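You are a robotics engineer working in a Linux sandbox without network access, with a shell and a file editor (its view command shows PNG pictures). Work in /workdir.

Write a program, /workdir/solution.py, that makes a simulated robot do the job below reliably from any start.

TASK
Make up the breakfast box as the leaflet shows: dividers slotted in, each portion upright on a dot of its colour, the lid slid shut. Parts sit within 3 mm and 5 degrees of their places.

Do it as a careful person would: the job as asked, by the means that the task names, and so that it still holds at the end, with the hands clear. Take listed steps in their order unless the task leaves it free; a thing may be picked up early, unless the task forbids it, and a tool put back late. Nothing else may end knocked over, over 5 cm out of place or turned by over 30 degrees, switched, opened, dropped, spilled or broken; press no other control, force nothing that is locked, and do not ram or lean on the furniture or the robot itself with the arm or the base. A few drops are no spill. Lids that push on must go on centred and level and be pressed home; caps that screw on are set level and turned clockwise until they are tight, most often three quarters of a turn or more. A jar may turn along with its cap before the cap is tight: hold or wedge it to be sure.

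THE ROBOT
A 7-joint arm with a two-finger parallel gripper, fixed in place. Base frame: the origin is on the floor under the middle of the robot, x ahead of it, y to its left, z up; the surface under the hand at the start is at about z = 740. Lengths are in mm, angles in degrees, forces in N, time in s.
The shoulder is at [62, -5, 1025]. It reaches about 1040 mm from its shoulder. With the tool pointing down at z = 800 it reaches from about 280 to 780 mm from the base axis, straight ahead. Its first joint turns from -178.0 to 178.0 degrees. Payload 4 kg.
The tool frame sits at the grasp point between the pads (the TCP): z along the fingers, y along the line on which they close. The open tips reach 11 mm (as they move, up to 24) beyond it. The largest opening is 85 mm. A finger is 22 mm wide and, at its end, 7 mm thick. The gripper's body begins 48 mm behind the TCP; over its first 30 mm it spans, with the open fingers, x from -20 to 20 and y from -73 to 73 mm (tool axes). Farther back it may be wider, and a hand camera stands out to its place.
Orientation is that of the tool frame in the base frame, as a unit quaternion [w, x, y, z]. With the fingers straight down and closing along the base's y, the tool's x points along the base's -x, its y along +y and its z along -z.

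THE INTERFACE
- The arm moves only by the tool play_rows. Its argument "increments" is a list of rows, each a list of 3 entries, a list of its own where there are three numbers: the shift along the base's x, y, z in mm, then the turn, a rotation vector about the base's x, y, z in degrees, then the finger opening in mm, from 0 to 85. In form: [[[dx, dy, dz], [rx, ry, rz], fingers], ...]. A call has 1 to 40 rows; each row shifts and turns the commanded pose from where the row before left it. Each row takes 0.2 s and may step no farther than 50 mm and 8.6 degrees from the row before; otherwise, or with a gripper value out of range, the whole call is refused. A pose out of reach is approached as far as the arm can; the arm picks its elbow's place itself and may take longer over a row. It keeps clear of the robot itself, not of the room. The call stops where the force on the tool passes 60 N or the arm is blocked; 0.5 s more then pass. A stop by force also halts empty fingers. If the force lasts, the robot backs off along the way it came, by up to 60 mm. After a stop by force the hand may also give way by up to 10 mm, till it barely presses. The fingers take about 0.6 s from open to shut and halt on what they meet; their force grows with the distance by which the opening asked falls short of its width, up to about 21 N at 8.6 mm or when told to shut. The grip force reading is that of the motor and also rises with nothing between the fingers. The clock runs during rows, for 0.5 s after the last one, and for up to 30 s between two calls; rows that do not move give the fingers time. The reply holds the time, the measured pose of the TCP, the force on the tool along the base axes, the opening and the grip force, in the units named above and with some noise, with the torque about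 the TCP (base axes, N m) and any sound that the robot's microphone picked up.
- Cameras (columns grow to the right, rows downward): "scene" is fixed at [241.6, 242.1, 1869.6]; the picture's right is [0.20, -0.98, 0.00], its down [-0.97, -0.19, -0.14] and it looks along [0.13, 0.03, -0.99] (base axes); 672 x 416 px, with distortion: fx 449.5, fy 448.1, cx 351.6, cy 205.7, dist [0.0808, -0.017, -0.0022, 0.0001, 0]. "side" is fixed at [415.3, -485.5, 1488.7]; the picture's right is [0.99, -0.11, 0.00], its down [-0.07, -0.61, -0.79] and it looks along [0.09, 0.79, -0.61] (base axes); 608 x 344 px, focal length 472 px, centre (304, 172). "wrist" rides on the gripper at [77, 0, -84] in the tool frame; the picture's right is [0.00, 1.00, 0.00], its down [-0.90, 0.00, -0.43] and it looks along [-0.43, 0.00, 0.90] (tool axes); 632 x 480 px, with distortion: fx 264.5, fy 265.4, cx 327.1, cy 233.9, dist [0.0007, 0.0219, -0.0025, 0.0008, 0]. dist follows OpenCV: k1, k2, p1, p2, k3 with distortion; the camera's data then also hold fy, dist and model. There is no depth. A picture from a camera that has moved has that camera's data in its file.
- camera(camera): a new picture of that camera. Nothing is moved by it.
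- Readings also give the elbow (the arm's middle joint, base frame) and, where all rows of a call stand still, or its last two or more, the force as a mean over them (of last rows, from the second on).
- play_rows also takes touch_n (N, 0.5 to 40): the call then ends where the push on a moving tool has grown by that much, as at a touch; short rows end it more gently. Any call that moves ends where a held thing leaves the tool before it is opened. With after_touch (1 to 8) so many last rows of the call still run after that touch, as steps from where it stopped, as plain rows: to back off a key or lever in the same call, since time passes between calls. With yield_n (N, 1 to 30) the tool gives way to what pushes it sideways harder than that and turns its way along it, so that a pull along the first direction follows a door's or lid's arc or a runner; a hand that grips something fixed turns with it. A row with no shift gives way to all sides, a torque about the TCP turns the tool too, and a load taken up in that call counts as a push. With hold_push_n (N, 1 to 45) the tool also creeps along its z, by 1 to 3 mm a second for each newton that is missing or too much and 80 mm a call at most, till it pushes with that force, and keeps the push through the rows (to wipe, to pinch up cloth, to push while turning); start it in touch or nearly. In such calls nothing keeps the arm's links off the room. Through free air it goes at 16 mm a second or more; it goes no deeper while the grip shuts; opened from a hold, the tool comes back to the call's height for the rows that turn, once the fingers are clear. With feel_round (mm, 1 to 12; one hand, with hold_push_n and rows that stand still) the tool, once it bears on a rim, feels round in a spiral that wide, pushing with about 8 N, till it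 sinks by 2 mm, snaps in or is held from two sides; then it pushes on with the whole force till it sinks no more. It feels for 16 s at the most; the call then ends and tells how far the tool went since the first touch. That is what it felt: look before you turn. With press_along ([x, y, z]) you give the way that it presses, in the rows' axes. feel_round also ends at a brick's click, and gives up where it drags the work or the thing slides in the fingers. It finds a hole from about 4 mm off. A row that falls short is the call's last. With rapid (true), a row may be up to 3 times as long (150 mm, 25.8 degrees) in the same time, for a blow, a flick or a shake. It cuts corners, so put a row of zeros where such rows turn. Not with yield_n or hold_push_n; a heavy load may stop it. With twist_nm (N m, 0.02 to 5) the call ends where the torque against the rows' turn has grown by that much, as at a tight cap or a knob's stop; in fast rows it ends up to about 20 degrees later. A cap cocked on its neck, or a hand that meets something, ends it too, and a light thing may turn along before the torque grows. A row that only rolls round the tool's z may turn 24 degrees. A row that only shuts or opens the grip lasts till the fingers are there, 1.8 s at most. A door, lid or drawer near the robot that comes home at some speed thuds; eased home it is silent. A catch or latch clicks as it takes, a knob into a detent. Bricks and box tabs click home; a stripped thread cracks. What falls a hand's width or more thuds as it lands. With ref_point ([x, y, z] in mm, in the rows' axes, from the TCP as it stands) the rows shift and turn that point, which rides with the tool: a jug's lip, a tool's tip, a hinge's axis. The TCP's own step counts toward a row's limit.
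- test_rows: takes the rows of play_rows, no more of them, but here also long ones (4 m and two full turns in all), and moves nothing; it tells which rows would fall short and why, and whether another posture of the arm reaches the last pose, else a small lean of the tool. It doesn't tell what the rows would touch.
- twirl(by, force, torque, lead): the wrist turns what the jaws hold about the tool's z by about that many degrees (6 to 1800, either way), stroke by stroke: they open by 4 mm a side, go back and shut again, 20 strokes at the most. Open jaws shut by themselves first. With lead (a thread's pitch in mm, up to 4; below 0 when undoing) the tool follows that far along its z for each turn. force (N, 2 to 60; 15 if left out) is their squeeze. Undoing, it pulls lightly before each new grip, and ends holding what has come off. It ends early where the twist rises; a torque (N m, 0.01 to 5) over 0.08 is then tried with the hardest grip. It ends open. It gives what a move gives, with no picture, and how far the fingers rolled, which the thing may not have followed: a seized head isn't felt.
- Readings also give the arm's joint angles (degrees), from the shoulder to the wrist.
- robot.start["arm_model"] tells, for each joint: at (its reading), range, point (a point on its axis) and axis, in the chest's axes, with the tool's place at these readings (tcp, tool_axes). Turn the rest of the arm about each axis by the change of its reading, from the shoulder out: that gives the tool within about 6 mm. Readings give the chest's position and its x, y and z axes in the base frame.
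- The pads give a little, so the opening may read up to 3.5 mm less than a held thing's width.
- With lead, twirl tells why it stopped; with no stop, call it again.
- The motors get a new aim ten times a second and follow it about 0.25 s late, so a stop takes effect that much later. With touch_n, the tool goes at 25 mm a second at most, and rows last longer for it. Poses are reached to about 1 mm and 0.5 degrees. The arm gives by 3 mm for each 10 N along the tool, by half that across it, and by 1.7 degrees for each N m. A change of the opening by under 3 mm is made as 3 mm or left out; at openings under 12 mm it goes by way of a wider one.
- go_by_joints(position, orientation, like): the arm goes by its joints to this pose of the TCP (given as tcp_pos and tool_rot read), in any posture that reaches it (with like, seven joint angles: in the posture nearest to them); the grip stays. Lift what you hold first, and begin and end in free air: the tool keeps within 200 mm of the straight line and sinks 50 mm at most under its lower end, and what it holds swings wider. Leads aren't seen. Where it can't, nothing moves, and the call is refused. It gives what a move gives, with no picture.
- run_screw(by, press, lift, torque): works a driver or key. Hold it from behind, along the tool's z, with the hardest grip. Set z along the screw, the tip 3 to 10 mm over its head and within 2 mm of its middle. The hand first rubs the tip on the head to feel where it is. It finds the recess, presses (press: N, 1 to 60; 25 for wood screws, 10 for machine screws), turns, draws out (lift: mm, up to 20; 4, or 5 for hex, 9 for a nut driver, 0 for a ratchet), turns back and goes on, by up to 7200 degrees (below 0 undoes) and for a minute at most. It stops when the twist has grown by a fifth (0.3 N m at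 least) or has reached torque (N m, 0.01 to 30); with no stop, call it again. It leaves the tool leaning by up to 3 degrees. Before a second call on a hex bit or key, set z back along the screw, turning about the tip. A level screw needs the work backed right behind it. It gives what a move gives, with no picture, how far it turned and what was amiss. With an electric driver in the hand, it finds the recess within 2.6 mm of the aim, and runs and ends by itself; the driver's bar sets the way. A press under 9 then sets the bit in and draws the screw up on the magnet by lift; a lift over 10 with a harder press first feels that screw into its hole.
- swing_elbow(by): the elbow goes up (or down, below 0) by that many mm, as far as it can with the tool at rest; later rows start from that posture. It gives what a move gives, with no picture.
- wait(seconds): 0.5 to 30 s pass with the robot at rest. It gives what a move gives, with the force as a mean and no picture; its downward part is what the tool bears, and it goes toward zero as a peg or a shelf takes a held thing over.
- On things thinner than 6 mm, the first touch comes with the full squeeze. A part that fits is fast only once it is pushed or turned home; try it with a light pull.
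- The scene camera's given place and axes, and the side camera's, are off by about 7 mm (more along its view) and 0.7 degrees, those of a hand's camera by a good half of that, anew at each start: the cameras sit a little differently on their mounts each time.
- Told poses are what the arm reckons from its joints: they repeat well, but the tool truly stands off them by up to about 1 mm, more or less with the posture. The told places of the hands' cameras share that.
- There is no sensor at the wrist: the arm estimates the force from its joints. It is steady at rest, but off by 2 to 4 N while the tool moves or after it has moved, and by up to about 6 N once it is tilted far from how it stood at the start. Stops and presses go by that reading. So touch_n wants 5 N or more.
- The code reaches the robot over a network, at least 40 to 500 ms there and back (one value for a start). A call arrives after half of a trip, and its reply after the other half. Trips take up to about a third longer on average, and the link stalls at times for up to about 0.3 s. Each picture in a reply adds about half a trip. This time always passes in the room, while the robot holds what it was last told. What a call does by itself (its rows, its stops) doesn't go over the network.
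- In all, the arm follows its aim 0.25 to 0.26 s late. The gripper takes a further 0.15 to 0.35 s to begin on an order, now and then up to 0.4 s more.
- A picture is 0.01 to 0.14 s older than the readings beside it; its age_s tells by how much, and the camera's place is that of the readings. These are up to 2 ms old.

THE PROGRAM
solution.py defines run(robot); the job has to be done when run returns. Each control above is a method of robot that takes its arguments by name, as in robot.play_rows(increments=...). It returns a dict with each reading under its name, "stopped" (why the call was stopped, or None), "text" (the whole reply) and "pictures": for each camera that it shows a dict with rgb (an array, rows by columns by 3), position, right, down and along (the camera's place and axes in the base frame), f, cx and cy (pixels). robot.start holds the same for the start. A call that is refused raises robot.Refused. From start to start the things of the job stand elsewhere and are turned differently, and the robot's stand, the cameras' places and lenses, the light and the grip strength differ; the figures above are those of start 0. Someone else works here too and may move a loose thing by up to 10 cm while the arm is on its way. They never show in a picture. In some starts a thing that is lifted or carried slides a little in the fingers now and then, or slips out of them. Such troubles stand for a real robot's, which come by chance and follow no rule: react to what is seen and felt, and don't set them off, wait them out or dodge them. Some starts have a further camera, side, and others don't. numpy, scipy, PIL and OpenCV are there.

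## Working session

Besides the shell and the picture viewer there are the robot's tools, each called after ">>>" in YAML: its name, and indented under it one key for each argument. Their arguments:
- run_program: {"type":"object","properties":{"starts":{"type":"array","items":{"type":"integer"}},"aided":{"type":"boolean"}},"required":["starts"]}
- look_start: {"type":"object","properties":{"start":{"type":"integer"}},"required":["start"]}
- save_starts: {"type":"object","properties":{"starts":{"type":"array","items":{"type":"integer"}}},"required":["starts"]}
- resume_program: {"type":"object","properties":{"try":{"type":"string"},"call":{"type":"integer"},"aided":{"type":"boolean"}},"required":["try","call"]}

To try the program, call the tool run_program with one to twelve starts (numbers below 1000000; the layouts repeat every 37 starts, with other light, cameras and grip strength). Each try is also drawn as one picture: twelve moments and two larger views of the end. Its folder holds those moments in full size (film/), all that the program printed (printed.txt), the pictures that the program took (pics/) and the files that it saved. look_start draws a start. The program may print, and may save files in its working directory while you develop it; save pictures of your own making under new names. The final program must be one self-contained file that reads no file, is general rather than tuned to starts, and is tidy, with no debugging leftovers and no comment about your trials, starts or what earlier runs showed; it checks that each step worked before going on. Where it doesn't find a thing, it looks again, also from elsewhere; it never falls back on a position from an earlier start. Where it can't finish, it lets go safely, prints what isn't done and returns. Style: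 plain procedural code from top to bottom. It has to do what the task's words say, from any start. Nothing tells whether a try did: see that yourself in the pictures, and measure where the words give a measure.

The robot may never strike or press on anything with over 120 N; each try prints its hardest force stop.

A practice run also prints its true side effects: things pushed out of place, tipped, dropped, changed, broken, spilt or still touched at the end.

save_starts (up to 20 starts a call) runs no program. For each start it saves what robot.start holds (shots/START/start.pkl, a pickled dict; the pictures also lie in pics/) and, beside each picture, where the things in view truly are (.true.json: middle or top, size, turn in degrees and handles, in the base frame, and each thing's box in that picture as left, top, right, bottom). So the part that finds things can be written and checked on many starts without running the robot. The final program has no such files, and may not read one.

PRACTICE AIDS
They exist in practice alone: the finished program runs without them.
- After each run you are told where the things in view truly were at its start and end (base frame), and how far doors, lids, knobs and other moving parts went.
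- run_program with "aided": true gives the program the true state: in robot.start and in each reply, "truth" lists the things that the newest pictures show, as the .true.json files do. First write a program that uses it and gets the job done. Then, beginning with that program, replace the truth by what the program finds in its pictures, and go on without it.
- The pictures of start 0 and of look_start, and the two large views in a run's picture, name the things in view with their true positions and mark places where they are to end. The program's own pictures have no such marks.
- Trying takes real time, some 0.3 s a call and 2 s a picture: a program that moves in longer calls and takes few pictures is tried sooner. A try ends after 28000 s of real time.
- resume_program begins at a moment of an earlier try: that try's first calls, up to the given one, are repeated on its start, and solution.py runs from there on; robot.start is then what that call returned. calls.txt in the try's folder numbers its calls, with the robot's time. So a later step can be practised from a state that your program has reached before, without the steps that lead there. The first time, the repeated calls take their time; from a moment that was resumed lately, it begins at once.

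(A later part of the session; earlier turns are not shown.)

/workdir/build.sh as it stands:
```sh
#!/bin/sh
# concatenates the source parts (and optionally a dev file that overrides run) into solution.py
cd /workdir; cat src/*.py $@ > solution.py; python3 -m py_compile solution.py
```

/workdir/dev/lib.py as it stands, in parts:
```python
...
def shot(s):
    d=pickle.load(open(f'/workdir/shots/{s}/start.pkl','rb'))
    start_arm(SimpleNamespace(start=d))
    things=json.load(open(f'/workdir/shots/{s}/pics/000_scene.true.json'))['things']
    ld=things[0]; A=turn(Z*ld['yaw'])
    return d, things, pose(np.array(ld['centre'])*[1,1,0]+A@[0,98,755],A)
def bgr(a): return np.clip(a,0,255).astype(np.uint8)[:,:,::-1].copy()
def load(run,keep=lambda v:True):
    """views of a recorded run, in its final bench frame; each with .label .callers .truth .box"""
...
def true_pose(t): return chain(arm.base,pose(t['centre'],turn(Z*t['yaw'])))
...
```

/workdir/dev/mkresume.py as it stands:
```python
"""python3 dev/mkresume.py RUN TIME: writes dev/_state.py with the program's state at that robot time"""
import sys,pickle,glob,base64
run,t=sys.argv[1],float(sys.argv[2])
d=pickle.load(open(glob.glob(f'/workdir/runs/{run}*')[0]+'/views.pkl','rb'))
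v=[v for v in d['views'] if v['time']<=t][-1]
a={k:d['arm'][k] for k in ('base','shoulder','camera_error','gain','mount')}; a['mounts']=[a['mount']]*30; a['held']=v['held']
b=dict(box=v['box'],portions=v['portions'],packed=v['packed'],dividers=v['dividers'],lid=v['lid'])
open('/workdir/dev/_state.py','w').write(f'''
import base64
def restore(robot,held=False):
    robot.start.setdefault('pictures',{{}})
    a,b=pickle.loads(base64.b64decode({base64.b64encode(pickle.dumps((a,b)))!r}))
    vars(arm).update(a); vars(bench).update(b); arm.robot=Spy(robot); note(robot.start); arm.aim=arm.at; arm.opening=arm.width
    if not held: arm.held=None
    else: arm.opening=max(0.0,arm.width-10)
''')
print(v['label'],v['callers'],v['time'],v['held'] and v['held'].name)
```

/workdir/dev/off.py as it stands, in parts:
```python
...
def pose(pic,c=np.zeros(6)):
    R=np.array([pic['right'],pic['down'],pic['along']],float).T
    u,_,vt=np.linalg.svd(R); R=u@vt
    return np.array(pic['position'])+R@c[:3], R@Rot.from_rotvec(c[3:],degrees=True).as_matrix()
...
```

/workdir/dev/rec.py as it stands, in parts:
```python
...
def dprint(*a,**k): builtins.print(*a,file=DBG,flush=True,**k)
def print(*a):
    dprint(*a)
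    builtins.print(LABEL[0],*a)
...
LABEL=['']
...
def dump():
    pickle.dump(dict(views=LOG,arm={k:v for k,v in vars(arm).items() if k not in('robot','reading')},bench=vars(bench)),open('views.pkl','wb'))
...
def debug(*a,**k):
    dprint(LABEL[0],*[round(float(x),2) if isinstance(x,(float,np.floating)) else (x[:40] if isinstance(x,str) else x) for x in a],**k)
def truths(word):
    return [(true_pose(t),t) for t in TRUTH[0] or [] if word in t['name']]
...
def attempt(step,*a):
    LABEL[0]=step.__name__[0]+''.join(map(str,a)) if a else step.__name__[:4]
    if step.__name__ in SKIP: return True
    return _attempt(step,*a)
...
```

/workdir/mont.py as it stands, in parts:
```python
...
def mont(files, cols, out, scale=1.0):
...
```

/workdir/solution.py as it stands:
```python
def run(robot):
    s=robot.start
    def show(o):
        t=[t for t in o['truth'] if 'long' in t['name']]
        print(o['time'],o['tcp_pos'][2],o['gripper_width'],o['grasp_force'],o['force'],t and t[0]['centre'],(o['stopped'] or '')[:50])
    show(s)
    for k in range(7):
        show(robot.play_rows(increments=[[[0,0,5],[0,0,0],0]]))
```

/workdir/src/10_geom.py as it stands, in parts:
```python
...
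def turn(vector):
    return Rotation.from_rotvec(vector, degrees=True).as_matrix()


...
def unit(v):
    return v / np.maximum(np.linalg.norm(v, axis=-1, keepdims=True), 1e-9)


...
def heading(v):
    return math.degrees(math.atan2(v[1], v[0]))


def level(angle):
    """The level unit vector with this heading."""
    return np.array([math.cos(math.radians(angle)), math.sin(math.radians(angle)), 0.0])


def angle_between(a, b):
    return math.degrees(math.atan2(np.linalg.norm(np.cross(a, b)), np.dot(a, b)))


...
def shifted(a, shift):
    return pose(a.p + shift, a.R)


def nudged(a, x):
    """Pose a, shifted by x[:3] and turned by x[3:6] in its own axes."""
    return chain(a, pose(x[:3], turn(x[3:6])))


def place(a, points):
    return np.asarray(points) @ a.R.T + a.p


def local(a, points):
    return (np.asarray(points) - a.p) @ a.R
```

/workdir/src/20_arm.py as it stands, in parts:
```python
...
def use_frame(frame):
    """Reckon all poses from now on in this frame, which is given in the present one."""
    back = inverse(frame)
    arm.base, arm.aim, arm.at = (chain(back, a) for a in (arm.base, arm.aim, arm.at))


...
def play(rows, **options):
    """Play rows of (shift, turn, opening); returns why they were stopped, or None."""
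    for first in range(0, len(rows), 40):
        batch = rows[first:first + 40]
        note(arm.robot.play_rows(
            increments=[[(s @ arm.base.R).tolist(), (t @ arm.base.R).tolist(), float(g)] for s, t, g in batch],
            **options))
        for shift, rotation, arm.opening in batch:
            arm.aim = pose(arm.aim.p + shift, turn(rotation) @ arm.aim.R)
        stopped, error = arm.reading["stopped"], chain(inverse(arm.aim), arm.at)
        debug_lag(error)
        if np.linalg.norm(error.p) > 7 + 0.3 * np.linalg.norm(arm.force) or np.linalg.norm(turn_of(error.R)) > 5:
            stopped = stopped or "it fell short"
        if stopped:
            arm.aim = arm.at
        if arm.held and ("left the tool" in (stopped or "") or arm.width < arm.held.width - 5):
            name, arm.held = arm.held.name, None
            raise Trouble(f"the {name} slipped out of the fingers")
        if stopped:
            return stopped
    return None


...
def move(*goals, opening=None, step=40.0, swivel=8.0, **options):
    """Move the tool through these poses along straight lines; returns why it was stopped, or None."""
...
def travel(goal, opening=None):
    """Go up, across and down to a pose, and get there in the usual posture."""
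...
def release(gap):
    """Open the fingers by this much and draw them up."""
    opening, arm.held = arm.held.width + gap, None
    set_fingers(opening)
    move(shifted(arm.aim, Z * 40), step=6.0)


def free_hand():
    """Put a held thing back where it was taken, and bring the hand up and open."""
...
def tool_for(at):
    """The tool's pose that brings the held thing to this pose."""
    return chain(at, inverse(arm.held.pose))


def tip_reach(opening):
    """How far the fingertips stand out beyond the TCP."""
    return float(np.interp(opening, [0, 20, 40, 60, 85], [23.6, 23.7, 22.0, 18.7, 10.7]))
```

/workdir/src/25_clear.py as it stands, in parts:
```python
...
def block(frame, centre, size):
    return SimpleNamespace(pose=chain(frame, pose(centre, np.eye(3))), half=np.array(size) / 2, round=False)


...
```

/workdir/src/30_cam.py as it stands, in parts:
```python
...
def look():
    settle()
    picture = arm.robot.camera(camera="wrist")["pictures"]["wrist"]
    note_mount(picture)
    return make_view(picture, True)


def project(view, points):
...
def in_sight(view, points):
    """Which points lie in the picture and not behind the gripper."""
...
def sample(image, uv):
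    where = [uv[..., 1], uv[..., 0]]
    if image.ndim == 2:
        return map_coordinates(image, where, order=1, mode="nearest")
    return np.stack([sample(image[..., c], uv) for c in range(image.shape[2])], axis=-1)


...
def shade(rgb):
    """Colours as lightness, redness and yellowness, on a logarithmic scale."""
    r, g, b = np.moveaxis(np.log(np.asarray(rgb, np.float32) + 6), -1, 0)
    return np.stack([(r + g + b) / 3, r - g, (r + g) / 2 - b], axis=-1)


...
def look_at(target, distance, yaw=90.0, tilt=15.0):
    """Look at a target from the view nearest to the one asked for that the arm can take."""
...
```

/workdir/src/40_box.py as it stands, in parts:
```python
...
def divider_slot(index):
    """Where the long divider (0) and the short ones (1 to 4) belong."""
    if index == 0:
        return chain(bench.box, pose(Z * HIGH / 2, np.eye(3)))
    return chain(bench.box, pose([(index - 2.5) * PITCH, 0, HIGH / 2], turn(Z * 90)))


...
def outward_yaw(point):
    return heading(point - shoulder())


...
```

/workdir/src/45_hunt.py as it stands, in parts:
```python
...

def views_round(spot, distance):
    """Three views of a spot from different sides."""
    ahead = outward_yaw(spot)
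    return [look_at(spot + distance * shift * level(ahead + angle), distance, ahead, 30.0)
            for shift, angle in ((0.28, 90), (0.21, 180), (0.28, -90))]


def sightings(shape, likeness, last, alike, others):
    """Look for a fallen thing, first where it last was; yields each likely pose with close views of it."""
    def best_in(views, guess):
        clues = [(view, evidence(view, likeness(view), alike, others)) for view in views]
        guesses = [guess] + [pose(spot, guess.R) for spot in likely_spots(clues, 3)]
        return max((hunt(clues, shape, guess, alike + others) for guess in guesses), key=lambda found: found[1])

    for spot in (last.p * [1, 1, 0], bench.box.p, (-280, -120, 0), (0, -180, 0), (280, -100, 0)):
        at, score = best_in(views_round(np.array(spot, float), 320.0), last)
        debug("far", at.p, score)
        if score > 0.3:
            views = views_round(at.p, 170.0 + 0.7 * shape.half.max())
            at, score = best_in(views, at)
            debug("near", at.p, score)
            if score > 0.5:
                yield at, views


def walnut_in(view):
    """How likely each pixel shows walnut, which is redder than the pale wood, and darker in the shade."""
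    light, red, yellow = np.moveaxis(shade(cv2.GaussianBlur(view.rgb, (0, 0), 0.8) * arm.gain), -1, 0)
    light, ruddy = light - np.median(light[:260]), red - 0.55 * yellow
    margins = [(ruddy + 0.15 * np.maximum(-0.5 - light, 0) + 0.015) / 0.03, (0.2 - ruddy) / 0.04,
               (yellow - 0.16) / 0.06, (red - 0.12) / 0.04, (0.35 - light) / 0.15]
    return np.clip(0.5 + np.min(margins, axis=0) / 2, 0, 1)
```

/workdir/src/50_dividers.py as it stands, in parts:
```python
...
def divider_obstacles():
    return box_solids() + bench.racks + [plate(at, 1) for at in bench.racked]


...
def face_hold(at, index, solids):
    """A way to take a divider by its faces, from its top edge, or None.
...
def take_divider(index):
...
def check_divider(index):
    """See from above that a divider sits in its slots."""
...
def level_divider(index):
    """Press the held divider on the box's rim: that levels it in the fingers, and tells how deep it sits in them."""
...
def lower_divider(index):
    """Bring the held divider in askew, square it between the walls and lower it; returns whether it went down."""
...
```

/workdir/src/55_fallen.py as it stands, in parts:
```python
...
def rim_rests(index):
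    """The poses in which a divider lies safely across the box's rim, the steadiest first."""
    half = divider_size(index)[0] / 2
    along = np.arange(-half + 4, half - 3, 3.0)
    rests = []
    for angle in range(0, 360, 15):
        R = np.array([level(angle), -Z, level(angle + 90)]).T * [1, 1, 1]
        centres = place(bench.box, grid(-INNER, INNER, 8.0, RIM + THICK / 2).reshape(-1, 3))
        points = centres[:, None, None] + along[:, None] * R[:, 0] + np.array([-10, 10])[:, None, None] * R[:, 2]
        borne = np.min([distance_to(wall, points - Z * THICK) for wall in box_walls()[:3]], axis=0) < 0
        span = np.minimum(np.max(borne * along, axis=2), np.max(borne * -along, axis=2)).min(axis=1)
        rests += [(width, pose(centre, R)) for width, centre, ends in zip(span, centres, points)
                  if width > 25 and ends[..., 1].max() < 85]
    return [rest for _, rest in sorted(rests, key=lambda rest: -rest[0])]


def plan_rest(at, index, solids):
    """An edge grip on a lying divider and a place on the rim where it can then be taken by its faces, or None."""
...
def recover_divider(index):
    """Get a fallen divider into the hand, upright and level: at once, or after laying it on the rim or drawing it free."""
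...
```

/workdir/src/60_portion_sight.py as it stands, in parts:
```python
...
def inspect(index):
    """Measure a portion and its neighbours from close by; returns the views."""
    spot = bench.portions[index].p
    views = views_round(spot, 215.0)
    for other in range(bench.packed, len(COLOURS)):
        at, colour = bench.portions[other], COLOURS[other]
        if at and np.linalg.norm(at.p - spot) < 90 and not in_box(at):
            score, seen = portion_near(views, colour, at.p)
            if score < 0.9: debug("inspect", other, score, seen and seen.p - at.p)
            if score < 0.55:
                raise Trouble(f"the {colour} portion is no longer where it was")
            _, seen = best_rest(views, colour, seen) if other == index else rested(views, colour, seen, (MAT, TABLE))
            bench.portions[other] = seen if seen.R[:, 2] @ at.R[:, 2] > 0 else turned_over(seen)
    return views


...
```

```bash
cd /workdir && cat > dev/t50.py <<'E'
exec(open('/workdir/dev/lib.py').read())
import time
for s in range(int(sys.argv[1]),37,2):
    d,things,B=shot(s); use_frame(B); bench.box=pose(np.zeros(3),np.eye(3)); out=[]; t0=time.time()
    P=[true_pose(t) for t in things[:5]]
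    bench.racks=[block(at,Z*(MAT+7-at.p[2]),SHORT_RACK if i else LONG_RACK) for i,at in enumerate(P)]
    for i,at in enumerate(P):
        slot=divider_slot(i); bench.dividers=i; bench.racked=P[i+1:] if i else []
        if at.R[:,0]@slot.R[:,0]<0: at=nudged(at,[0,0,0,0,0,180])
        h=face_hold(at,i,divider_obstacles())
        if h: g=h.grip; tip=g.p+g.R[:,2]*tip_reach(4); out.append(f"{17-tip[2]:.0f}/{angle_between(g.R[:,2],-Z):.0f}"+('' if h.opening==12 else '!'))
        else: out.append('X')
    for i,k,c,yaws in ((1,1,(-200,-170),(90,270,0,180)),(4,4,(-200,-170),(90,270)),(0,0,(0,-170),(0,180))):
        bench.dividers=k; bench.racked=[]
        for yaw in yaws:
            at=pose([*c,-4],turn(Z*yaw)@turn(X*90)); t0=time.time()
            pl=plan_rest(at,i,divider_obstacles())
            if pl: h=face_hold(pl[1],i,divider_obstacles()); out.append(f"[{pl[1].p[0]:.0f},{pl[1].p[1]:.0f},{heading(pl[1].R[:,2]):.0f} o{h.opening} {time.time()-t0:.0f}s]")
            else: out.append(f'[none {time.time()-t0:.0f}s]')
    print(s,*out,flush=True)
    if s>9: break
E
(timeout 500 python3 dev/t50.py 1 > /tmp/a.txt 2>&1 &) ; timeout 500 python3 dev/t50.py 0; sleep 5; cat /tmp/a.txt
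```

```text
0 12/0 18/0 18/0 18/0 18/0 [-126,-30,45 o60 0s] [-126,-30,45 o60 0s] [-126,-30,45 o60 0s] [-126,-30,45 o60 0s] [-126,-30,45 o60 1s] [-126,-30,45 o60 1s] [-62,-6,60 o60 2s] [-62,-6,60 o60 2s]
2 12/0 18/0 18/0 18/0 18/0 [-126,-30,45 o60 1s] [-126,-30,45 o60 1s] [-126,-30,45 o60 1s] [-126,-30,45 o60 1s] [-126,34,-45 o60 1s] [-126,34,-45 o60 1s] [-62,-6,-60 o51 1s] [-62,-6,-60 o51 1s]
4 12/0 18/0 18/0 18/0 18/0 [-126,-30,45 o60 0s] [-126,-30,45 o60 0s] [-126,-30,45 o60 0s] [-126,-30,45 o60 0s] [-126,-30,45 o60 0s] [-126,-30,45 o60 0s] [-62,-6,60 o60 1s] [-62,-6,60 o60 1s]
6 12/0 16/10 17/5 18/0 18/0 [-126,-30,45 o60 0s] [-126,-30,45 o60 0s] [-126,-30,45 o60 0s] [-126,-30,45 o60 0s] [-126,34,-45 o60 0s] [-142,18,-30 o51 1s] [-62,-6,-120 o60 2s] [-62,-6,-120 o60 2s]
8 12/0 18/0 18/0 18/0 18/0 [-126,-30,45 o60 1s] [-126,-30,45 o60 1s] [-126,-30,45 o60 0s] [-126,-30,45 o60 0s] [-126,-30,45 o60 1s] [-126,-30,45 o60 1s] [-62,-6,60 o60 2s] [-62,-6,60 o60 2s]
10 12/0 18/0 18/0 18/0 18/0 [-126,-30,45 o60 0s] [-126,-30,45 o60 0s] [-126,-30,45 o60 0s] [-126,-30,45 o60 0s] [-126,-30,45 o60 1s] [-126,-30,45 o60 1s] [-62,-6,60 o60 2s] [-62,-6,60 o60 2s]
1 12/0 18/0 18/0 18/0 18/0 [-126,-30,45 o60 1s] [-126,-30,45 o60 1s] [-126,-30,45 o60 1s] [-126,-30,45 o60 1s] [-126,-30,45 o60 1s] [-126,-30,45 o60 1s] [-62,-6,-60 o51 1s] [-62,-6,-60 o51 1s]
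3 12/0 17/5 18/0 18/0 18/0 [-126,-30,45 o51 0s] [-126,-30,45 o51 0s] [-126,-30,45 o51 0s] [-126,-30,45 o51 0s] [-126,-30,45 o60 1s] [-126,-30,45 o60 1s] [-46,-6,-60 o51 1s] [-46,-6,-60 o51 1s]
5 12/0 15/15 16/10 18/0 18/0 [-126,-30,45 o51 0s] [-126,-30,45 o51 0s] [-126,-30,45 o51 0s] [-126,-30,45 o51 0s] [-126,-30,45 o60 1s] [-126,-30,45 o60 1s] [-62,-6,60 o60 1s] [-62,-6,60 o60 1s]
7 12/0 17/5 18/0 18/0 18/0 [-126,-30,45 o51 0s] [-126,-30,45 o51 0s] [-126,-30,45 o51 0s] [-126,-30,45 o51 0s] [-126,-30,45 o60 1s] [-126,-30,45 o60 1s] [-46,-6,-60 o51 1s] [-46,-6,-60 o51 1s]
9 12/0 17/5 18/0 18/0 18/0 [-126,-30,45 o51 0s] [-126,-30,45 o51 0s] [-126,-30,45 o51 0s] [-126,-30,45 o51 0s] [-126,-30,45 o60 1s] [-126,-30,45 o60 1s] [-46,-6,-60 o51 1s] [-46,-6,-60 o51 1s]
11 12/0 18/0 18/0 18/0 18/0 [-126,-30,45 o60 0s] [-126,-30,45 o60 0s] [-126,-30,45 o60 0s] [-126,-30,45 o60 0s] [-126,-30,45 o60 0s] [-126,-30,45 o60 0s] [-62,-6,60 o60 1s] [-62,-6,60 o60 1s]
```

```bash
cd /workdir && sed -i 's/along = np.arange(-half + 4, half - 3, 3.0)/along = np.linspace(12 - half, half - 12, round(half \/ 1.5))/; s/R = np.array(\[level(angle), -Z, level(angle + 90)\]).T \* \[1, 1, 1\]/R = turn(Z * angle) @ turn(-X * 90)/' src/55_fallen.py && cat >> dev/rec.py <<'E'
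def debug_astray(at):
    c=[(np.linalg.norm(p.p-at.p),p,t) for p,t in truths('divider')]
    if c: _,p,t=min(c,key=lambda a:a[0]); debug('astray',at.p,'err',at.p-p.p,'tilt',angle_between(at.R[:,2],Z),t['tilt'],'top',heading(at.R[:,2]))
E
echo "def debug_astray(*a): pass" >> dev/lib.py
python3 - <<'E'
import pickle
for r in ('60','42'):
    d=pickle.load(open(f'/workdir/runs/030_start{r}/views.pkl','rb'))
    print([(v['label'],v['callers'][1][:8],v['time']) for v in d['views'] if v['label'] in('s3','s4')][:24])
E
awk '$2>288 && $2<296' runs/030_start60/calls.txt; sed -n 4,5p runs/030_start42/debug.txt;  sed -n 3p runs/030_start42/debug.txt
```

```text
[('s3', 'look_at', 247.0), ('s3', 'look_at', 249.9), ('s3', 'take_div', 254.1), ('s3', 'look_at', 270.8), ('s3', 'look_at', 274.4), ('s3', 'take_div', 278.7), ('s3', 'look_at', 296.8), ('s3', 'look_at', 299.7), ('s3', 'take_div', 303.9), ('s3', 'lower_di', 319.4), ('s3', 'check_di', 338.4), ('s4', 'look_at', 342.6), ('s4', 'look_at', 345.6), ('s4', 'take_div', 349.8), ('s4', 'look_at', 355.1), ('s4', 'look_at', 358.8), ('s4', 'take_div', 363.0), ('s4', 'look_at', 369.3), ('s4', 'look_at', 372.9), ('s4', 'take_div', 377.1), ('s4', 'look_at', 383.2), ('s4', 'look_at', 386.9), ('s4', 'take_div', 391.0), ('s4', 'look_at', 396.5)]
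[('s3', 'look_at', 196.7), ('s3', 'look_at', 199.7), ('s3', 'take_div', 203.9), ('s3', 'lower_di', 217.2), ('s3', 'check_di', 235.9), ('s4', 'look_at', 241.0), ('s4', 'look_at', 244.7), ('s4', 'look_at', 249.4), ('s4', 'look_at', 252.4), ('s4', 'look_at', 256.9), ('s4', 'look_at', 259.9), ('s4', 'look_at', 266.4), ('s4', 'look_at', 270.2), ('s4', 'look_at', 274.1), ('s4', 'look_at', 277.1), ('s4', 'look_at', 282.9), ('s4', 'look_at', 286.1), ('s4', 'look_at', 290.9), ('s4', 'look_at', 293.9), ('s4', 'look_at', 298.4), ('s4', 'look_at', 301.3), ('s4', 'look_at', 307.6), ('s4', 'look_at', 311.4), ('s4', 'look_at', 315.3)]
178 288.7 s play_rows
179 290.8 s play_rows
180 291.7 s play_rows
181 293.6 s play_rows
182 295.6 s play_rows
Trouble: the divider slipped out of the fingers
s2 check 0.68 [-0.   0.3 -0.4]
   STOP s2 146.1 play_rows stopped in row 5: the held thing left the tool; the commande [-144.  -60.  124.]
```

```bash
cd /workdir && awk '$2>145 && $2<148' runs/030_start42/calls.txt; python3 dev/mkresume.py 030_start60 290 && cat > dev/r2.py <<'E'
def run(robot):
    restore(robot); LABEL[0]='r'
    try:
        free_hand(); look()
        i=bench.dividers
        S=[p for p,t in truths('short') if t['tilt']<2 and p.p[0]<-200]
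        P=[pose([-227-42*k,-72,14.5],turn(Z*90)) for k in range(4)]
        bench.racks=[block(at,Z*(MAT+7-at.p[2]),SHORT_RACK) for at in P]+[block(pose([0,-98.8,1],np.eye(3)),0*X,LONG_RACK)]
        bench.racked=[p for p in P if any(np.linalg.norm(p.p-s.p)<10 for s in S)]; bench.astray=P[1]
        print(i,len(bench.racked),attempt(slot_divider,i))
    finally: dump()
E
./build.sh dev/rec.py dev/_state.py dev/r2.py
```

```text
90 146.1 s play_rows
91 146.9 s play_rows
s3 ['look', 'take_divider', 'slot_divider', 'attempt', 'attempt'] 278.7 None
```

>>> resume_program:
  try: "030_start60"
  call: 179
  aided: true

```text
start 60: the program ran to its end; ended at 717 s after 254 calls; force stops 0; side effects: none; picture: runs/032_start60/film.png
truly, at the start (base frame, mm): long divider middle [406.0, 420.0, 770.0], turned -45.0 degrees; short divider middle [175.0, 688.0, 770.0], turned 45.0 degrees; short divider middle [204.0, 658.0, 770.0], turned 45.0 degrees; short divider middle [234.0, 629.0, 770.0], turned 45.0 degrees; short divider middle [264.0, 599.0, 770.0], turned 45.0 degrees; strawberry jam jar middle [585.0, 159.0, 772.0], turned -71.0 degrees; marmalade jar middle [745.0, 231.0, 772.0], turned 45.0 degrees; plum jam jar middle [513.0, 182.0, 772.0], turned -5.0 degrees; nut spread jar middle [725.0, 69.0, 763.0], turned -159.0 degrees; biscuit roll middle [793.0, 107.0, 758.0], turned -138.0 degrees; green tea tin middle [701.0, 16.0, 759.0], turned -128.0 degrees; ground coffee tin middle [667.0, 333.0, 771.0], turned 47.0 degrees; creamer tub middle [610.0, 84.0, 769.0], turned -83.0 degrees; creamer tub middle [640.0, 262.0, 769.0], turned 144.0 degrees; sugar drum middle [668.0, 192.0, 769.0], turned -109.0 degrees; sliding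 lid middle [313.0, 369.0, 760.0], turned 138.0 degrees
truly, at the end (base frame, mm): long divider middle [375.0, 418.0, 760.0], turned -44.0 degrees; short divider middle [408.0, 559.0, 772.0], turned 45.0 degrees; short divider middle [493.0, 470.0, 757.0], turned 89.0 degrees; short divider middle [240.0, 635.0, 770.0], turned 46.0 degrees; short divider middle [454.0, 514.0, 772.0], turned 45.0 degrees; strawberry jam jar middle [585.0, 159.0, 772.0], turned -71.0 degrees; marmalade jar middle [745.0, 231.0, 772.0], turned 45.0 degrees; plum jam jar middle [513.0, 182.0, 772.0], turned -5.0 degrees; nut spread jar middle [725.0, 69.0, 763.0], turned -159.0 degrees; biscuit roll middle [793.0, 107.0, 758.0], turned -138.0 degrees; green tea tin middle [701.0, 16.0, 759.0], turned -128.0 degrees; ground coffee tin middle [667.0, 333.0, 771.0], turned 47.0 degrees; creamer tub middle [610.0, 84.0, 769.0], turned -83.0 degrees; creamer tub middle [640.0, 262.0, 769.0], turned 144.0 degrees; sugar drum middle [667.0, 192.0, 769.0], turned -109.0 degrees; sliding lid middle [310.0, 367.0, 760.0], turned 137.0 degrees
s3 Trouble: the divider was missed
s3 Trouble: the fallen divider cannot be taken
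s3 Trouble: the fingers met something beside the divider
s3 Trouble: the fingers met something beside the divider
s3 Trouble: the fingers met something beside the divider
s3 3 1 False
```

```bash
cd /workdir && cat runs/032_start60/debug.txt
```

```text
s3 far [ -81.6 -119.     4.5] 1.48
s3 near [ -82.9 -119.3    6.9] 1.45
s3 fit [ -85.  -119.2   10. ] 0.65 rise 18.33 [0.006797399953939021, 0.008134513162076473]
s3 astray [ -85.  -119.2   10. ] err [-76.2  -9.4  -0. ] tilt 71.67 90 top 96.84
s3 edge -1.36 [-0.2  1.5  1. ]
Trouble: the divider was missed
s3 far [ 81.5 -96.   -3.4] 1.34
s3 near [ -76.3 -112.    -2.7] 1.44
s3 fit [ -68.7 -111.4   10.1] 0.77 rise 5.79 [0.0, 0.008459254866465926]
s3 astray [ -68.7 -111.4   10.1] err [-59.2  -5.1   0.1] tilt 95.79 90 top 94.46
   STOP s3 369.8 play_rows stopped in row 8: the force on the tool changed by as much a [ -69. -110.   36.]
s3 press [ 0.   1.1 -0. ] [-0.6  0.8  1. ]
s3 lag 376.4 [ 2.2 -0.9 13.1] [0.  0.1 0.1] [-0.8  0.5  5.2]
s3 lag 384.3 [-2.9 -1.9  2. ] [-0.3 -0.1 -0.4] [-0.4  1.1 -0.3]
s3 far [-103.6 -122.1    2.4] 1.5
s3 near [-103.5 -123.7    5.7] 1.35
s3 fit [-102.1 -124.5    8. ] 0.77 rise -39.37 [0.014177262084558606, 0.0156657206825912]
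s3 astray [-102.1 -124.5    8. ] err [-84.1  -4.    1. ] tilt 50.63 133 top 91.75
   STOP s3 414.8 play_rows stopped in row 7: the force on the tool changed by as much a [-102. -125.   32.]
s3 press [-0.3 -0.1 -2. ] [-1.8 -0.4  1.3]
s3 lag 421.4 [-0.2  0.6  9.6] [0.1 0.2 0. ] [-1.3 -0.3  5.3]
s3 far [-103.  -122.3    3.1] 1.52
s3 near [-104.  -123.1    3.1] 1.41
s3 fit [-103.9 -124.3    7.7] 0.77 rise -35.21 [0.014921320136636496, 0.09383223950862885]
s3 astray [-103.9 -124.3    7.7] err [-85.9  -3.8   0.7] tilt 54.79 130 top 91.65
   STOP s3 458.9 play_rows stopped in row 8: the force on the tool changed by as much a [-104. -125.   32.]
s3 press [-0.1 -0.2 -2.2] [-1.7  0.3  0.1]
s3 lag 465.6 [ 0.4 -1.1  6.5] [ 0.4 -0.   0.2] [3.  0.4 6.1]
s3 lag 467.6 [-1.5  1.5  3.4] [-0.5 -0.3 -0. ] [-1.3  0.4  0.4]
s3 lag 469.5 [-1.6  1.5  3.8] [-0.5 -0.3 -0. ] [-0.6  0.6 -0.3]
s3 lag 473.6 [-2.7 -3.3  3.7] [-0.4 -0.3 -0.3] [-2.8  0.4 -1.5]
s3 far [-105.6 -122.7    0.5] 1.57
s3 near [ -93.2 -122.8    0.2] 1.55
s3 fit [ -93.3 -124.1    5.3] 0.75 rise -29.46 [0.009208242176100612, 0.008041463326662779]
s3 astray [ -93.3 -124.1    5.3] err [-73.2  -3.   -0.6] tilt 60.54 116 top 92.26
   STOP s3 502.1 play_rows stopped in row 7: the force on the tool changed by as much a [ -93. -124.   32.]
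s3 press [ 0.3 -0.2  0.7] [-0.1 -0.7  0.7]
s3 lag 508.7 [ 0.1 -0.8  6.8] [0.2 0.2 0.1] [3.  0.8 5.9]
s3 far [ -84.  -121.6   -0.1] 1.57
s3 near [ -84.  -122.4    1.4] 1.55
s3 fit [ -84.1 -123.7    5.4] 0.75 rise -28.53 [0.007738915039226413, 0.012549802428111434]
s3 astray [ -84.1 -123.7    5.4] err [-64.   -2.6   0.5] tilt 61.47 116 top 92.06
   STOP s3 548.3 play_rows stopped in row 7: the force on the tool changed by as much a [ -85. -125.   32.]
s3 press [-0.9 -1.1  0.3] [-1.  -0.1 -0.1]
s3 lag 555.0 [-0.9  0.3  7.9] [0.1 0.1 0. ] [1.6 0.5 4.6]
Trouble: the fallen divider cannot be taken
s3 far [ -94.2 -123.2    2.9] 1.49
s3 near [-105.6 -123.9    2.1] 1.41
s3 fit [-105.5 -125.3    6.1] 0.75 rise -34.33 [0.012025347212329507, 0.030050021596252918]
s3 astray [-105.5 -125.3    6.1] err [-84.7  -3.4   1.1] tilt 55.67 125 top 91.5
   STOP s3 595.2 play_rows stopped in row 7: the force on the tool changed by as much a [-105. -126.   31.]
s3 press [ 0.5 -0.4 -1.1] [-0.1 -0.6  0.6]
s3 lag 601.9 [2.7 0.4 5.6] [0.  0.1 0. ] [1.6 1.2 6.1]
s3 far [ -94.  -122.6    0.7] 1.57
s3 near [ -94.9 -123.2    1.2] 1.57
s3 fit [ -93.2 -124.4    5.7] 0.77 rise -26.93 [0.01060424791648984, 0.009732754668220878]
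s3 astray [ -93.2 -124.4    5.7] err [-72.3  -2.6   0.7] tilt 63.07 115 top 91.73
   STOP s3 637.5 play_rows stopped in row 6: the force on the tool changed by as much a [ -98. -138.   32.]
s3 edge 7.34 [-0.6 -0.6 -0.6]
Trouble: the fingers met something beside the divider
s3 far [ -95.1 -122.4    0.4] 1.55
s3 near [ -94.5 -123.2    1. ] 1.57
s3 fit [ -94.  -124.4    5.1] 0.75 rise 26.32 [0.010441528866067529, 0.011867980472743511]
s3 astray [ -94.  -124.4    5.1] err [-73.2  -2.5   0.1] tilt 63.68 115 top 91.69
   STOP s3 675.0 play_rows stopped in row 6: the force on the tool changed by as much a [ -98. -137.   32.]
s3 edge 7.46 [-0.2 -0.6  0. ]
Trouble: the fingers met something beside the divider
s3 far [ -94.8 -123.1    2.1] 1.55
s3 near [-104.9 -123.6    1.9] 1.57
s3 fit [-105.1 -124.8    5.8] 0.75 rise 26.84 [0.012009947560727596, 0.00923106400296092]
s3 astray [-105.1 -124.8    5.8] err [-84.2  -2.9   0.9] tilt 63.16 115 top 91.59
   STOP s3 712.3 play_rows stopped in row 7: the force on the tool changed by as much a [-110. -138.   32.]
s3 edge 6.81 [-0.9  0.9  0.2]
Trouble: the fingers met something beside the divider
3 1 False
```

View /workdir/runs/032_start60/film.png

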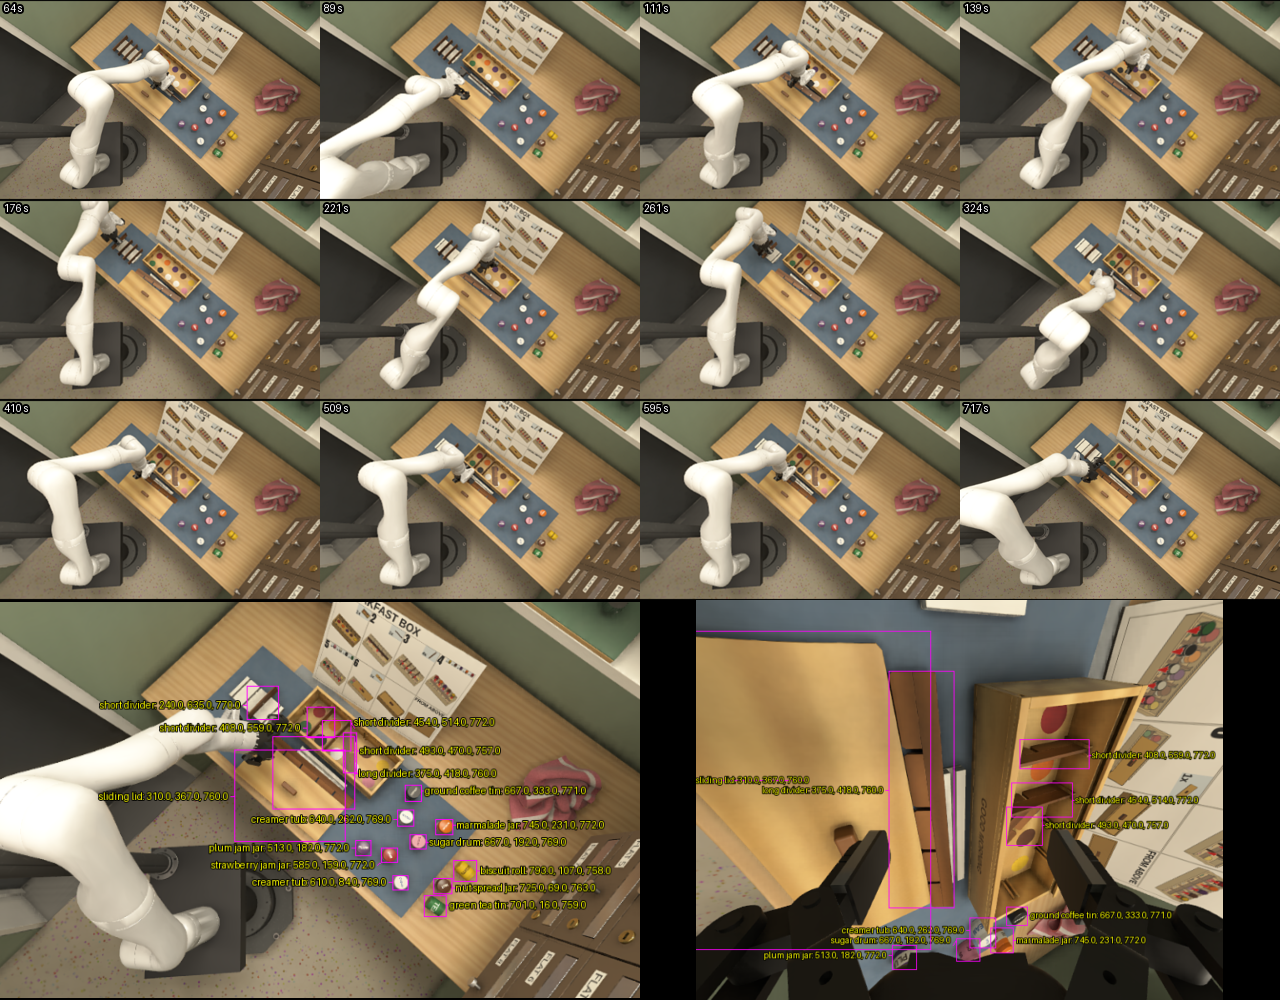

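```bash
cd /workdir && python3 - <<'E'
import pickle
d=pickle.load(open(f'/workdir/runs/030_start56/views.pkl','rb'))
print([(v['label'],v['callers'][1][:8],v['time']) for v in d['views'] if v['label'] in('s0','s1','s2')][:24])
E
cat > dev/drop.py <<'E'
def drop_divider(i,x,y,yaw=0,z=94):
    at=nudged(pose([x,y,z],divider_slot(i).R),[0,0,0,0,0,yaw])
    travel(tool_for(shifted(at,[-25,-10,0]))); arm.held=None
    move(shifted(arm.aim,[25,10,0]),opening=14.0); free_hand()
def drop_tests(i,spots):
    take_divider(i)
    for n,s in enumerate(spots):
        LABEL[0]=f'd{n}'; dprint('--- drop',s,arm.reading['time'])
        drop_divider(i,*s)
        for k in range(3):
            try: recover_divider(i); break
            except Trouble as t: print('Trouble',t); free_hand()
        else: return False
        print('recovered',arm.reading['time'])
    for _ in range(4):
        if lower_divider(i):
            release(10.0); check_divider(i); bench.astray,bench.dividers=None,i+1; return True
        level_divider(i)
E
cat > dev/r2.py <<'E'
def run(robot):
    restore(robot); LABEL[0]='r'
    try:
        free_hand()
        bench.racks=[block(pose([0,-98.8,1],np.eye(3)),0*X,LONG_RACK),block(pose([-227,-72,1],turn(Z*90)),0*X,SHORT_RACK)]
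        print(drop_tests(2,[(-260,-200,0,40),(-195,-40,0)]))
    finally: dump()
E
```

```text
[('s0', 'look_at', 39.3), ('s0', 'look_at', 42.7), ('s0', 'take_div', 48.6), ('s0', 'lower_di', 62.1), ('s0', 'check_di', 80.9), ('s1', 'look_at', 86.4), ('s1', 'look_at', 89.8), ('s1', 'take_div', 94.4), ('s1', 'lower_di', 109.0), ('s1', 'check_di', 128.8), ('s2', 'look_at', 133.0), ('s2', 'look_at', 136.4), ('s2', 'take_div', 140.9), ('s2', 'lower_di', 155.1), ('s2', 'check_di', 175.1)]
```

```bash
cd /workdir && sed -i 's/,block(pose(\[-227,-72,1\],turn(Z\*90)),0\*X,SHORT_RACK)\]/]+[block(pose([-227-42*k,-72,1],turn(Z*90)),0*X,SHORT_RACK) for k in range(4)]/' dev/r2.py && python3 dev/mkresume.py 030_start56 133.5 && awk '$2>126 && $2<134' runs/030_start56/calls.txt; ./build.sh dev/rec.py dev/_state.py dev/drop.py dev/r2.py
```

```text
s2 ['look', 'look_at', 'find_divider', 'take_divider', 'slot_divider'] 133.0 None
71 127.5 s play_rows
72 128.8 s wait
73 129.2 s camera
74 131.7 s play_rows
75 133.0 s wait
76 133.3 s camera
```

>>> resume_program:
  try: "030_start56"
  call: 75
  aided: true

```text
start 56: the program crashed; ended at 133 s after 1 calls; force stops 0; side effects: none; picture: runs/033_start56/film.png
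truly, at the start (base frame, mm): long divider middle [406.0, 420.0, 770.0], turned -45.0 degrees; short divider middle [175.0, 688.0, 770.0], turned 45.0 degrees; short divider middle [204.0, 658.0, 770.0], turned 45.0 degrees; short divider middle [234.0, 629.0, 770.0], turned 45.0 degrees; short divider middle [264.0, 599.0, 770.0], turned 45.0 degrees; strawberry jam jar middle [683.0, 102.0, 772.0], turned -134.0 degrees; marmalade jar middle [830.0, 223.0, 772.0], turned 23.0 degrees; plum jam jar middle [786.0, 113.0, 759.0], turned 41.0 degrees; nut spread jar middle [499.0, 181.0, 772.0], turned -45.0 degrees; biscuit roll middle [665.0, 346.0, 772.0], turned -45.0 degrees; green tea tin middle [554.0, 133.0, 771.0], turned 120.0 degrees; ground coffee tin middle [815.0, 81.0, 762.0], turned -21.0 degrees; creamer tub middle [622.0, 266.0, 769.0], turned 170.0 degrees; creamer tub middle [612.0, 39.0, 769.0], turned 35.0 degrees; sugar drum middle [743.0, 264.0, 769.0], turned 10.0 degrees; sliding lid middle [339.0, 353.0, 760.0], turned -45.0 degrees
truly, at the end (base frame, mm): long divider middle [477.0, 490.0, 772.0], turned -45.0 degrees; short divider middle [409.0, 558.0, 772.0], turned 45.0 degrees; short divider middle [204.0, 658.0, 770.0], turned 45.0 degrees; short divider middle [234.0, 629.0, 770.0], turned 45.0 degrees; short divider middle [264.0, 599.0, 770.0], turned 45.0 degrees; strawberry jam jar middle [683.0, 102.0, 772.0], turned -134.0 degrees; marmalade jar middle [830.0, 223.0, 772.0], turned 23.0 degrees; plum jam jar middle [786.0, 113.0, 759.0], turned 41.0 degrees; nut spread jar middle [499.0, 181.0, 772.0], turned -45.0 degrees; biscuit roll middle [665.0, 346.0, 772.0], turned -45.0 degrees; green tea tin middle [554.0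, 133.0, 771.0], turned 120.0 degrees; ground coffee tin middle [815.0, 81.0, 762.0], turned -21.0 degrees; creamer tub middle [622.0, 266.0, 769.0], turned 170.0 degrees; creamer tub middle [612.0, 39.0, 769.0], turned 35.0 degrees; sugar drum middle [743.0, 264.0, 769.0], turned 10.0 degrees; sliding lid middle [339.0, 353.0, 760.0], turned -45.0 degrees
Traceback (most recent call last):
  File "solution.py", line 2176, in run
    free_hand()
    ~~~~~~~~~^^
  File "solution.py", line 342, in free_hand
    move(shifted(arm.aim, Z * max(0.0, TRAVEL - arm.aim.p[2])), step=15.0)
    ~~~~^^^^^^^^^^^^^^^^^^^^^^^^^^^^^^^^^^^^^^^^^^^^^^^^^^^^^^^^^^^^^^^^^^
  File "solution.py", line 258, in move
    return play(rows, **options)
  File "solution.py", line 222, in play
    note(arm.robot.play_rows(
         ~~~~~~~~~~~~~~~~~~~^
  File "solution.py", line 2082, in f
    o=getattr(s.r,k)(**a)
Refused: 85.2 is not a number from 0 to 85
```

```bash
cd /workdir && cat runs/033_start56/debug.txt | cut -c1-170 | head -70
```

```text
(no output)
```

```bash
cd /workdir && sed -i 's/(t @ arm.base.R).tolist(), float(g)\] for s, t, g in batch\],/(t @ arm.base.R).tolist(), min(float(g), 85.0)]\n                        for s, t, g in batch],/' src/20_arm.py && sed -n '/^def play/,/^def rows_to/p' src/20_arm.py | head -12 && ./build.sh dev/rec.py dev/_state.py dev/drop.py dev/r2.py && ls runs | tail -3
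```

```text
def play(rows, **options):
    """Play rows of (shift, turn, opening); returns why they were stopped, or None."""
    for first in range(0, len(rows), 40):
        batch = rows[first:first + 40]
        note(arm.robot.play_rows(
            increments=[[(s @ arm.base.R).tolist(), (t @ arm.base.R).tolist(), min(float(g), 85.0)]
                        for s, t, g in batch],
            **options))
        for shift, rotation, arm.opening in batch:
            arm.aim = pose(arm.aim.p + shift, turn(rotation) @ arm.aim.R)
        stopped, error = arm.reading["stopped"], chain(inverse(arm.aim), arm.at)
        debug_lag(error)
031_start60
032_start60
033_start56
```

>>> resume_program:
  try: "030_start56"
  call: 75
  aided: true

```text
start 56: the program crashed; ended at 255 s after 85 calls; force stops 0; side effects: none; picture: runs/034_start56/film.png
truly, at the start (base frame, mm): long divider middle [406.0, 420.0, 770.0], turned -45.0 degrees; short divider middle [175.0, 688.0, 770.0], turned 45.0 degrees; short divider middle [204.0, 658.0, 770.0], turned 45.0 degrees; short divider middle [234.0, 629.0, 770.0], turned 45.0 degrees; short divider middle [264.0, 599.0, 770.0], turned 45.0 degrees; strawberry jam jar middle [683.0, 102.0, 772.0], turned -134.0 degrees; marmalade jar middle [830.0, 223.0, 772.0], turned 23.0 degrees; plum jam jar middle [786.0, 113.0, 759.0], turned 41.0 degrees; nut spread jar middle [499.0, 181.0, 772.0], turned -45.0 degrees; biscuit roll middle [665.0, 346.0, 772.0], turned -45.0 degrees; green tea tin middle [554.0, 133.0, 771.0], turned 120.0 degrees; ground coffee tin middle [815.0, 81.0, 762.0], turned -21.0 degrees; creamer tub middle [622.0, 266.0, 769.0], turned 170.0 degrees; creamer tub middle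 [612.0, 39.0, 769.0], turned 35.0 degrees; sugar drum middle [743.0, 264.0, 769.0], turned 10.0 degrees; sliding lid middle [339.0, 353.0, 760.0], turned -45.0 degrees
truly, at the end (base frame, mm): long divider middle [477.0, 490.0, 772.0], turned -45.0 degrees; short divider middle [409.0, 558.0, 772.0], turned 45.0 degrees; short divider middle [204.0, 658.0, 770.0], turned 45.0 degrees; short divider middle [234.0, 629.0, 770.0], turned 45.0 degrees; short divider middle [154.0, 531.0, 766.0], turned 45.0 degrees; strawberry jam jar middle [683.0, 102.0, 772.0], turned -134.0 degrees; marmalade jar middle [830.0, 223.0, 772.0], turned 23.0 degrees; plum jam jar middle [786.0, 113.0, 759.0], turned 41.0 degrees; nut spread jar middle [499.0, 181.0, 772.0], turned -45.0 degrees; biscuit roll middle [665.0, 346.0, 772.0], turned -45.0 degrees; green tea tin middle [554.0, 133.0, 771.0], turned 120.0 degrees; ground coffee tin middle [815.0, 81.0, 762.0], turned -21.0 degrees; creamer tub middle [622.0, 266.0, 769.0], turned 170.0 degrees; creamer tub middle [612.0, 39.0, 769.0], turned 35.0 degrees; sugar drum middle [743.0, 264.0, 769.0], turned 10.0 degrees; sliding lid middle [339.0, 353.0, 760.0], turned -45.0 degrees
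d0 Trouble the fallen divider was not found
Traceback (most recent call last):
  File "solution.py", line 2179, in run
    print(drop_tests(2,[(-260,-200,0,40),(-195,-40,0)]))
          ~~~~~~~~~~^^^^^^^^^^^^^^^^^^^^^^^^^^^^^^^^^^^
  File "solution.py", line 2166, in drop_tests
    try: recover_divider(i); break
         ~~~~~~~~~~~~~~~^^^
  File "solution.py", line 1311, in recover_divider
    at, solids = find_astray(index), divider_obstacles()
                 ~~~~~~~~~~~^^^^^^^
  File "solution.py", line 1204, in find_astray
    for at, views in sightings(plate(bench.astray, index), walnut_in, bench.astray, alike, others):
                               ~~~~~^^^^^^^^^^^^^^^^^^^^^
  File "solution.py", line 698, in plate
    return block(at, np.zeros(3), divider_size(index))
  File "solution.py", line 360, in block
    return SimpleNamespace(pose=chain(frame, pose(centre, np.eye(3))), half=np.array(size) / 2, round=False)
                                ~~~~~^^^^^^^^^^^^^^^^^^^^^^^^^^^^^^^^
  File "solution.py", line 123, in chain
    return pose(a.p + a.R @ b.p, a.R @ b.R)
                ^^^
AttributeError: 'NoneType' object has no attribute 'p'
```

```bash
cd /workdir && cat runs/034_start56/debug.txt | cut -c1-150 | head -70
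```

```text
r hover 0.51 [-0.7 -0.3 -0. ]
--- drop (-260, -200, 0, 40) 155.9
d0 far [-85.6   9.5  18. ] 0.27
d0 far [-229.6 -166.5   42.8] 0.38
d0 near [-257.9 -200.7   10.2] 0.3
d0 far [-86.1  14.   16.1] 0.21
d0 far [-259.5 -197.3    9.3] 1.02
d0 near [-258.  -199.4   10.4] 0.12
d0 far [100.3  15.1  -7. ] 0.18
Trouble the fallen divider was not found
```

```bash
cd /workdir && cat > dev/t51.py <<'E'
exec(open('/workdir/dev/lib.py').read())
run=sys.argv[1]; idx=eval(sys.argv[2])
V=[v for v in load(run) if 'views_round' in v.callers or 'sightings' in v.callers or 'find_astray' in v.callers]
ims=[]; ev=[]
for k in idx:
    v=V[k]; ims.append(bgr(v.rgb)[20:330,130:520]); ev.append(bgr(np.dstack([walnut_in(v)*255]*3))[20:330,130:520])
mont(ims+ev,len(idx),'/workdir/v/a.png',0.9)
E
python3 dev/t51.py 034 '(15,16,17)'
```

```text
(no output)
```

View /workdir/v/a.png

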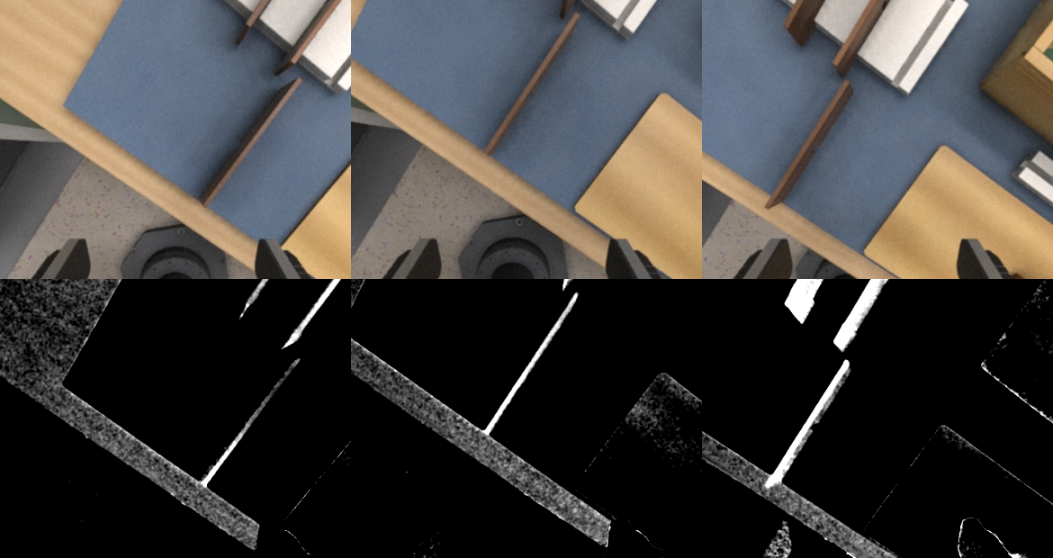

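```bash
cd /workdir && cat > dev/t52.py <<'E'
exec(open('/workdir/dev/lib.py').read())
for run,keep in (('034',lambda v:True),('032',lambda v:True),('030_start42',lambda v:v.label in('s1','s2','s3')),('030_start54',lambda v:v.label in('s1','s2','s3')),('030_start71',lambda v:v.label in('s1','s2','s3')),('030_start51',lambda v:v.label in('s1','s2','s3'))):
    V=[v for v in load(run,keep) if v.rgb is not None and v.on_hand and v.truth][:24]; T=[]
    for v in V:
        tone=shade(cv2.GaussianBlur(v.rgb,(0,0),0.8)*arm.gain); mid=np.median(tone[:260,:,0])
        for t in v.truth:
            if 'short' in t['name'] and t['tilt']<2:
                P=true_pose(t); e=unit(local(P,v.camera.p))
                if abs(e[1])<0.2 or abs(e[1])>0.6: continue
                pts=place(P,[(x,2*np.sign(e[1]),z) for x in (-40,-20,20,40) for z in (2,8)])
                if in_sight(v,pts).all(): T.append(np.median(sample(tone,project(v,pts)),0)-[mid,0,0])
    T=np.array(T); T=T[T[:,0].argsort()]
    print(run,len(T),[np.median(c,0).round(2).tolist() for c in np.array_split(T,4)], T.min(0))
E
python3 dev/t52.py
```

```text
034 28 [[-1.1, 0.4, 0.73], [-0.83, 0.31, 0.54], [-0.68, 0.2, 0.25], [-0.47, 0.21, 0.27]] [-1.21  0.08  0.07]
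032 15 [[-0.94, 0.39, 0.79], [-0.81, 0.36, 0.71], [-0.67, 0.29, 0.56], [-0.47, 0.2, 0.27]] [-1.04  0.18  0.23]
030_start42 15 [[-1.18, 0.38, 0.84], [-0.89, 0.32, 0.62], [-0.71, 0.1, 0.16], [-0.6, 0.19, 0.26]] [-1.2   0.07  0.1 ]
030_start54 14 [[-1.06, 0.39, 0.75], [-0.79, 0.13, 0.18], [-0.71, 0.2, 0.25], [-0.43, 0.15, 0.17]] [-1.2   0.03  0.06]
030_start71 16 [[-1.14, 0.4, 0.77], [-0.86, 0.26, 0.41], [-0.73, 0.13, 0.14], [-0.64, 0.17, 0.2]] [-1.27  0.08  0.09]
030_start51 14 [[-1.13, 0.4, 0.79], [-0.84, 0.18, 0.26], [-0.69, 0.13, 0.17], [-0.36, 0.14, 0.18]] [-1.26  0.09  0.12]
```

```bash
cd /workdir && python3 - <<'E'
p='src/45_hunt.py'; s=open(p).read()
s=s.replace('''    margins = [(ruddy + 0.15 * np.maximum(-0.5 - light, 0) + 0.015) / 0.03, (0.2 - ruddy) / 0.04,
               (yellow - 0.16) / 0.06, (red - 0.12) / 0.04, (0.35 - light) / 0.15]''',
'''    dim = np.clip((-0.3 - light) / 0.4, 0, 1)
    margins = [(ruddy + 0.15 * np.maximum(-0.5 - light, 0) + 0.015) / 0.03, (0.2 - ruddy) / 0.04,
               (yellow - 0.16 * (1 - dim)) / 0.06, (red - 0.12 + 0.08 * dim) / 0.04, (0.35 - light) / 0.15]''')
s=s.replace('''def views_round(spot, distance):
    """Three views of a spot from different sides."""
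    ahead = outward_yaw(spot)
    return [look_at(spot + distance * shift * level(ahead + angle), distance, ahead, 30.0)
            for shift, angle in ((0.28, 90), (0.21, 180), (0.28, -90))]
''','''def views_round(spot, distance, apart):
    """Three views of a spot from different sides."""
    ahead = outward_yaw(spot)
    return [look_at(spot + apart * shift * level(ahead + angle), distance, ahead, 30.0)
            for shift, angle in ((1.0, 90), (0.75, 180), (1.0, -90))]
''')
s=s.replace("views_round(np.array(spot, float), 320.0)","views_round(np.array(spot, float), 300.0, 110.0)")
s=s.replace("views_round(at.p, 170.0 + 0.7 * shape.half.max())","views_round(at.p, 160.0 + 0.7 * shape.half.max(), 90.0)")
s=s.replace("        if score > 0.3:\n","        if score > 0.2:\n").replace("if score > 0.5:","if score > 0.3:")
open(p,'w').write(s)
p='src/60_portion_sight.py'; s=open(p).read()
s=s.replace("views_round(spot, 215.0)","views_round(spot, 215.0, 60.0)"); open(p,'w').write(s)
p='dev/drop.py'; s=open(p).read()
s=s.replace("except Trouble as t: print('Trouble',t); free_hand()","except Trouble as t: print('Trouble',t); free_hand(); bench.astray=bench.astray or divider_slot(i)"); open(p,'w').write(s)
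E
sed -i 's/\[(-260,-200,0,40),(-195,-40,0)\]/[(-260,-170,30,70),(-195,-40,0)]/' dev/r2.py; ./build.sh dev/rec.py dev/_state.py dev/drop.py dev/r2.py
```

```text
(no output)
```

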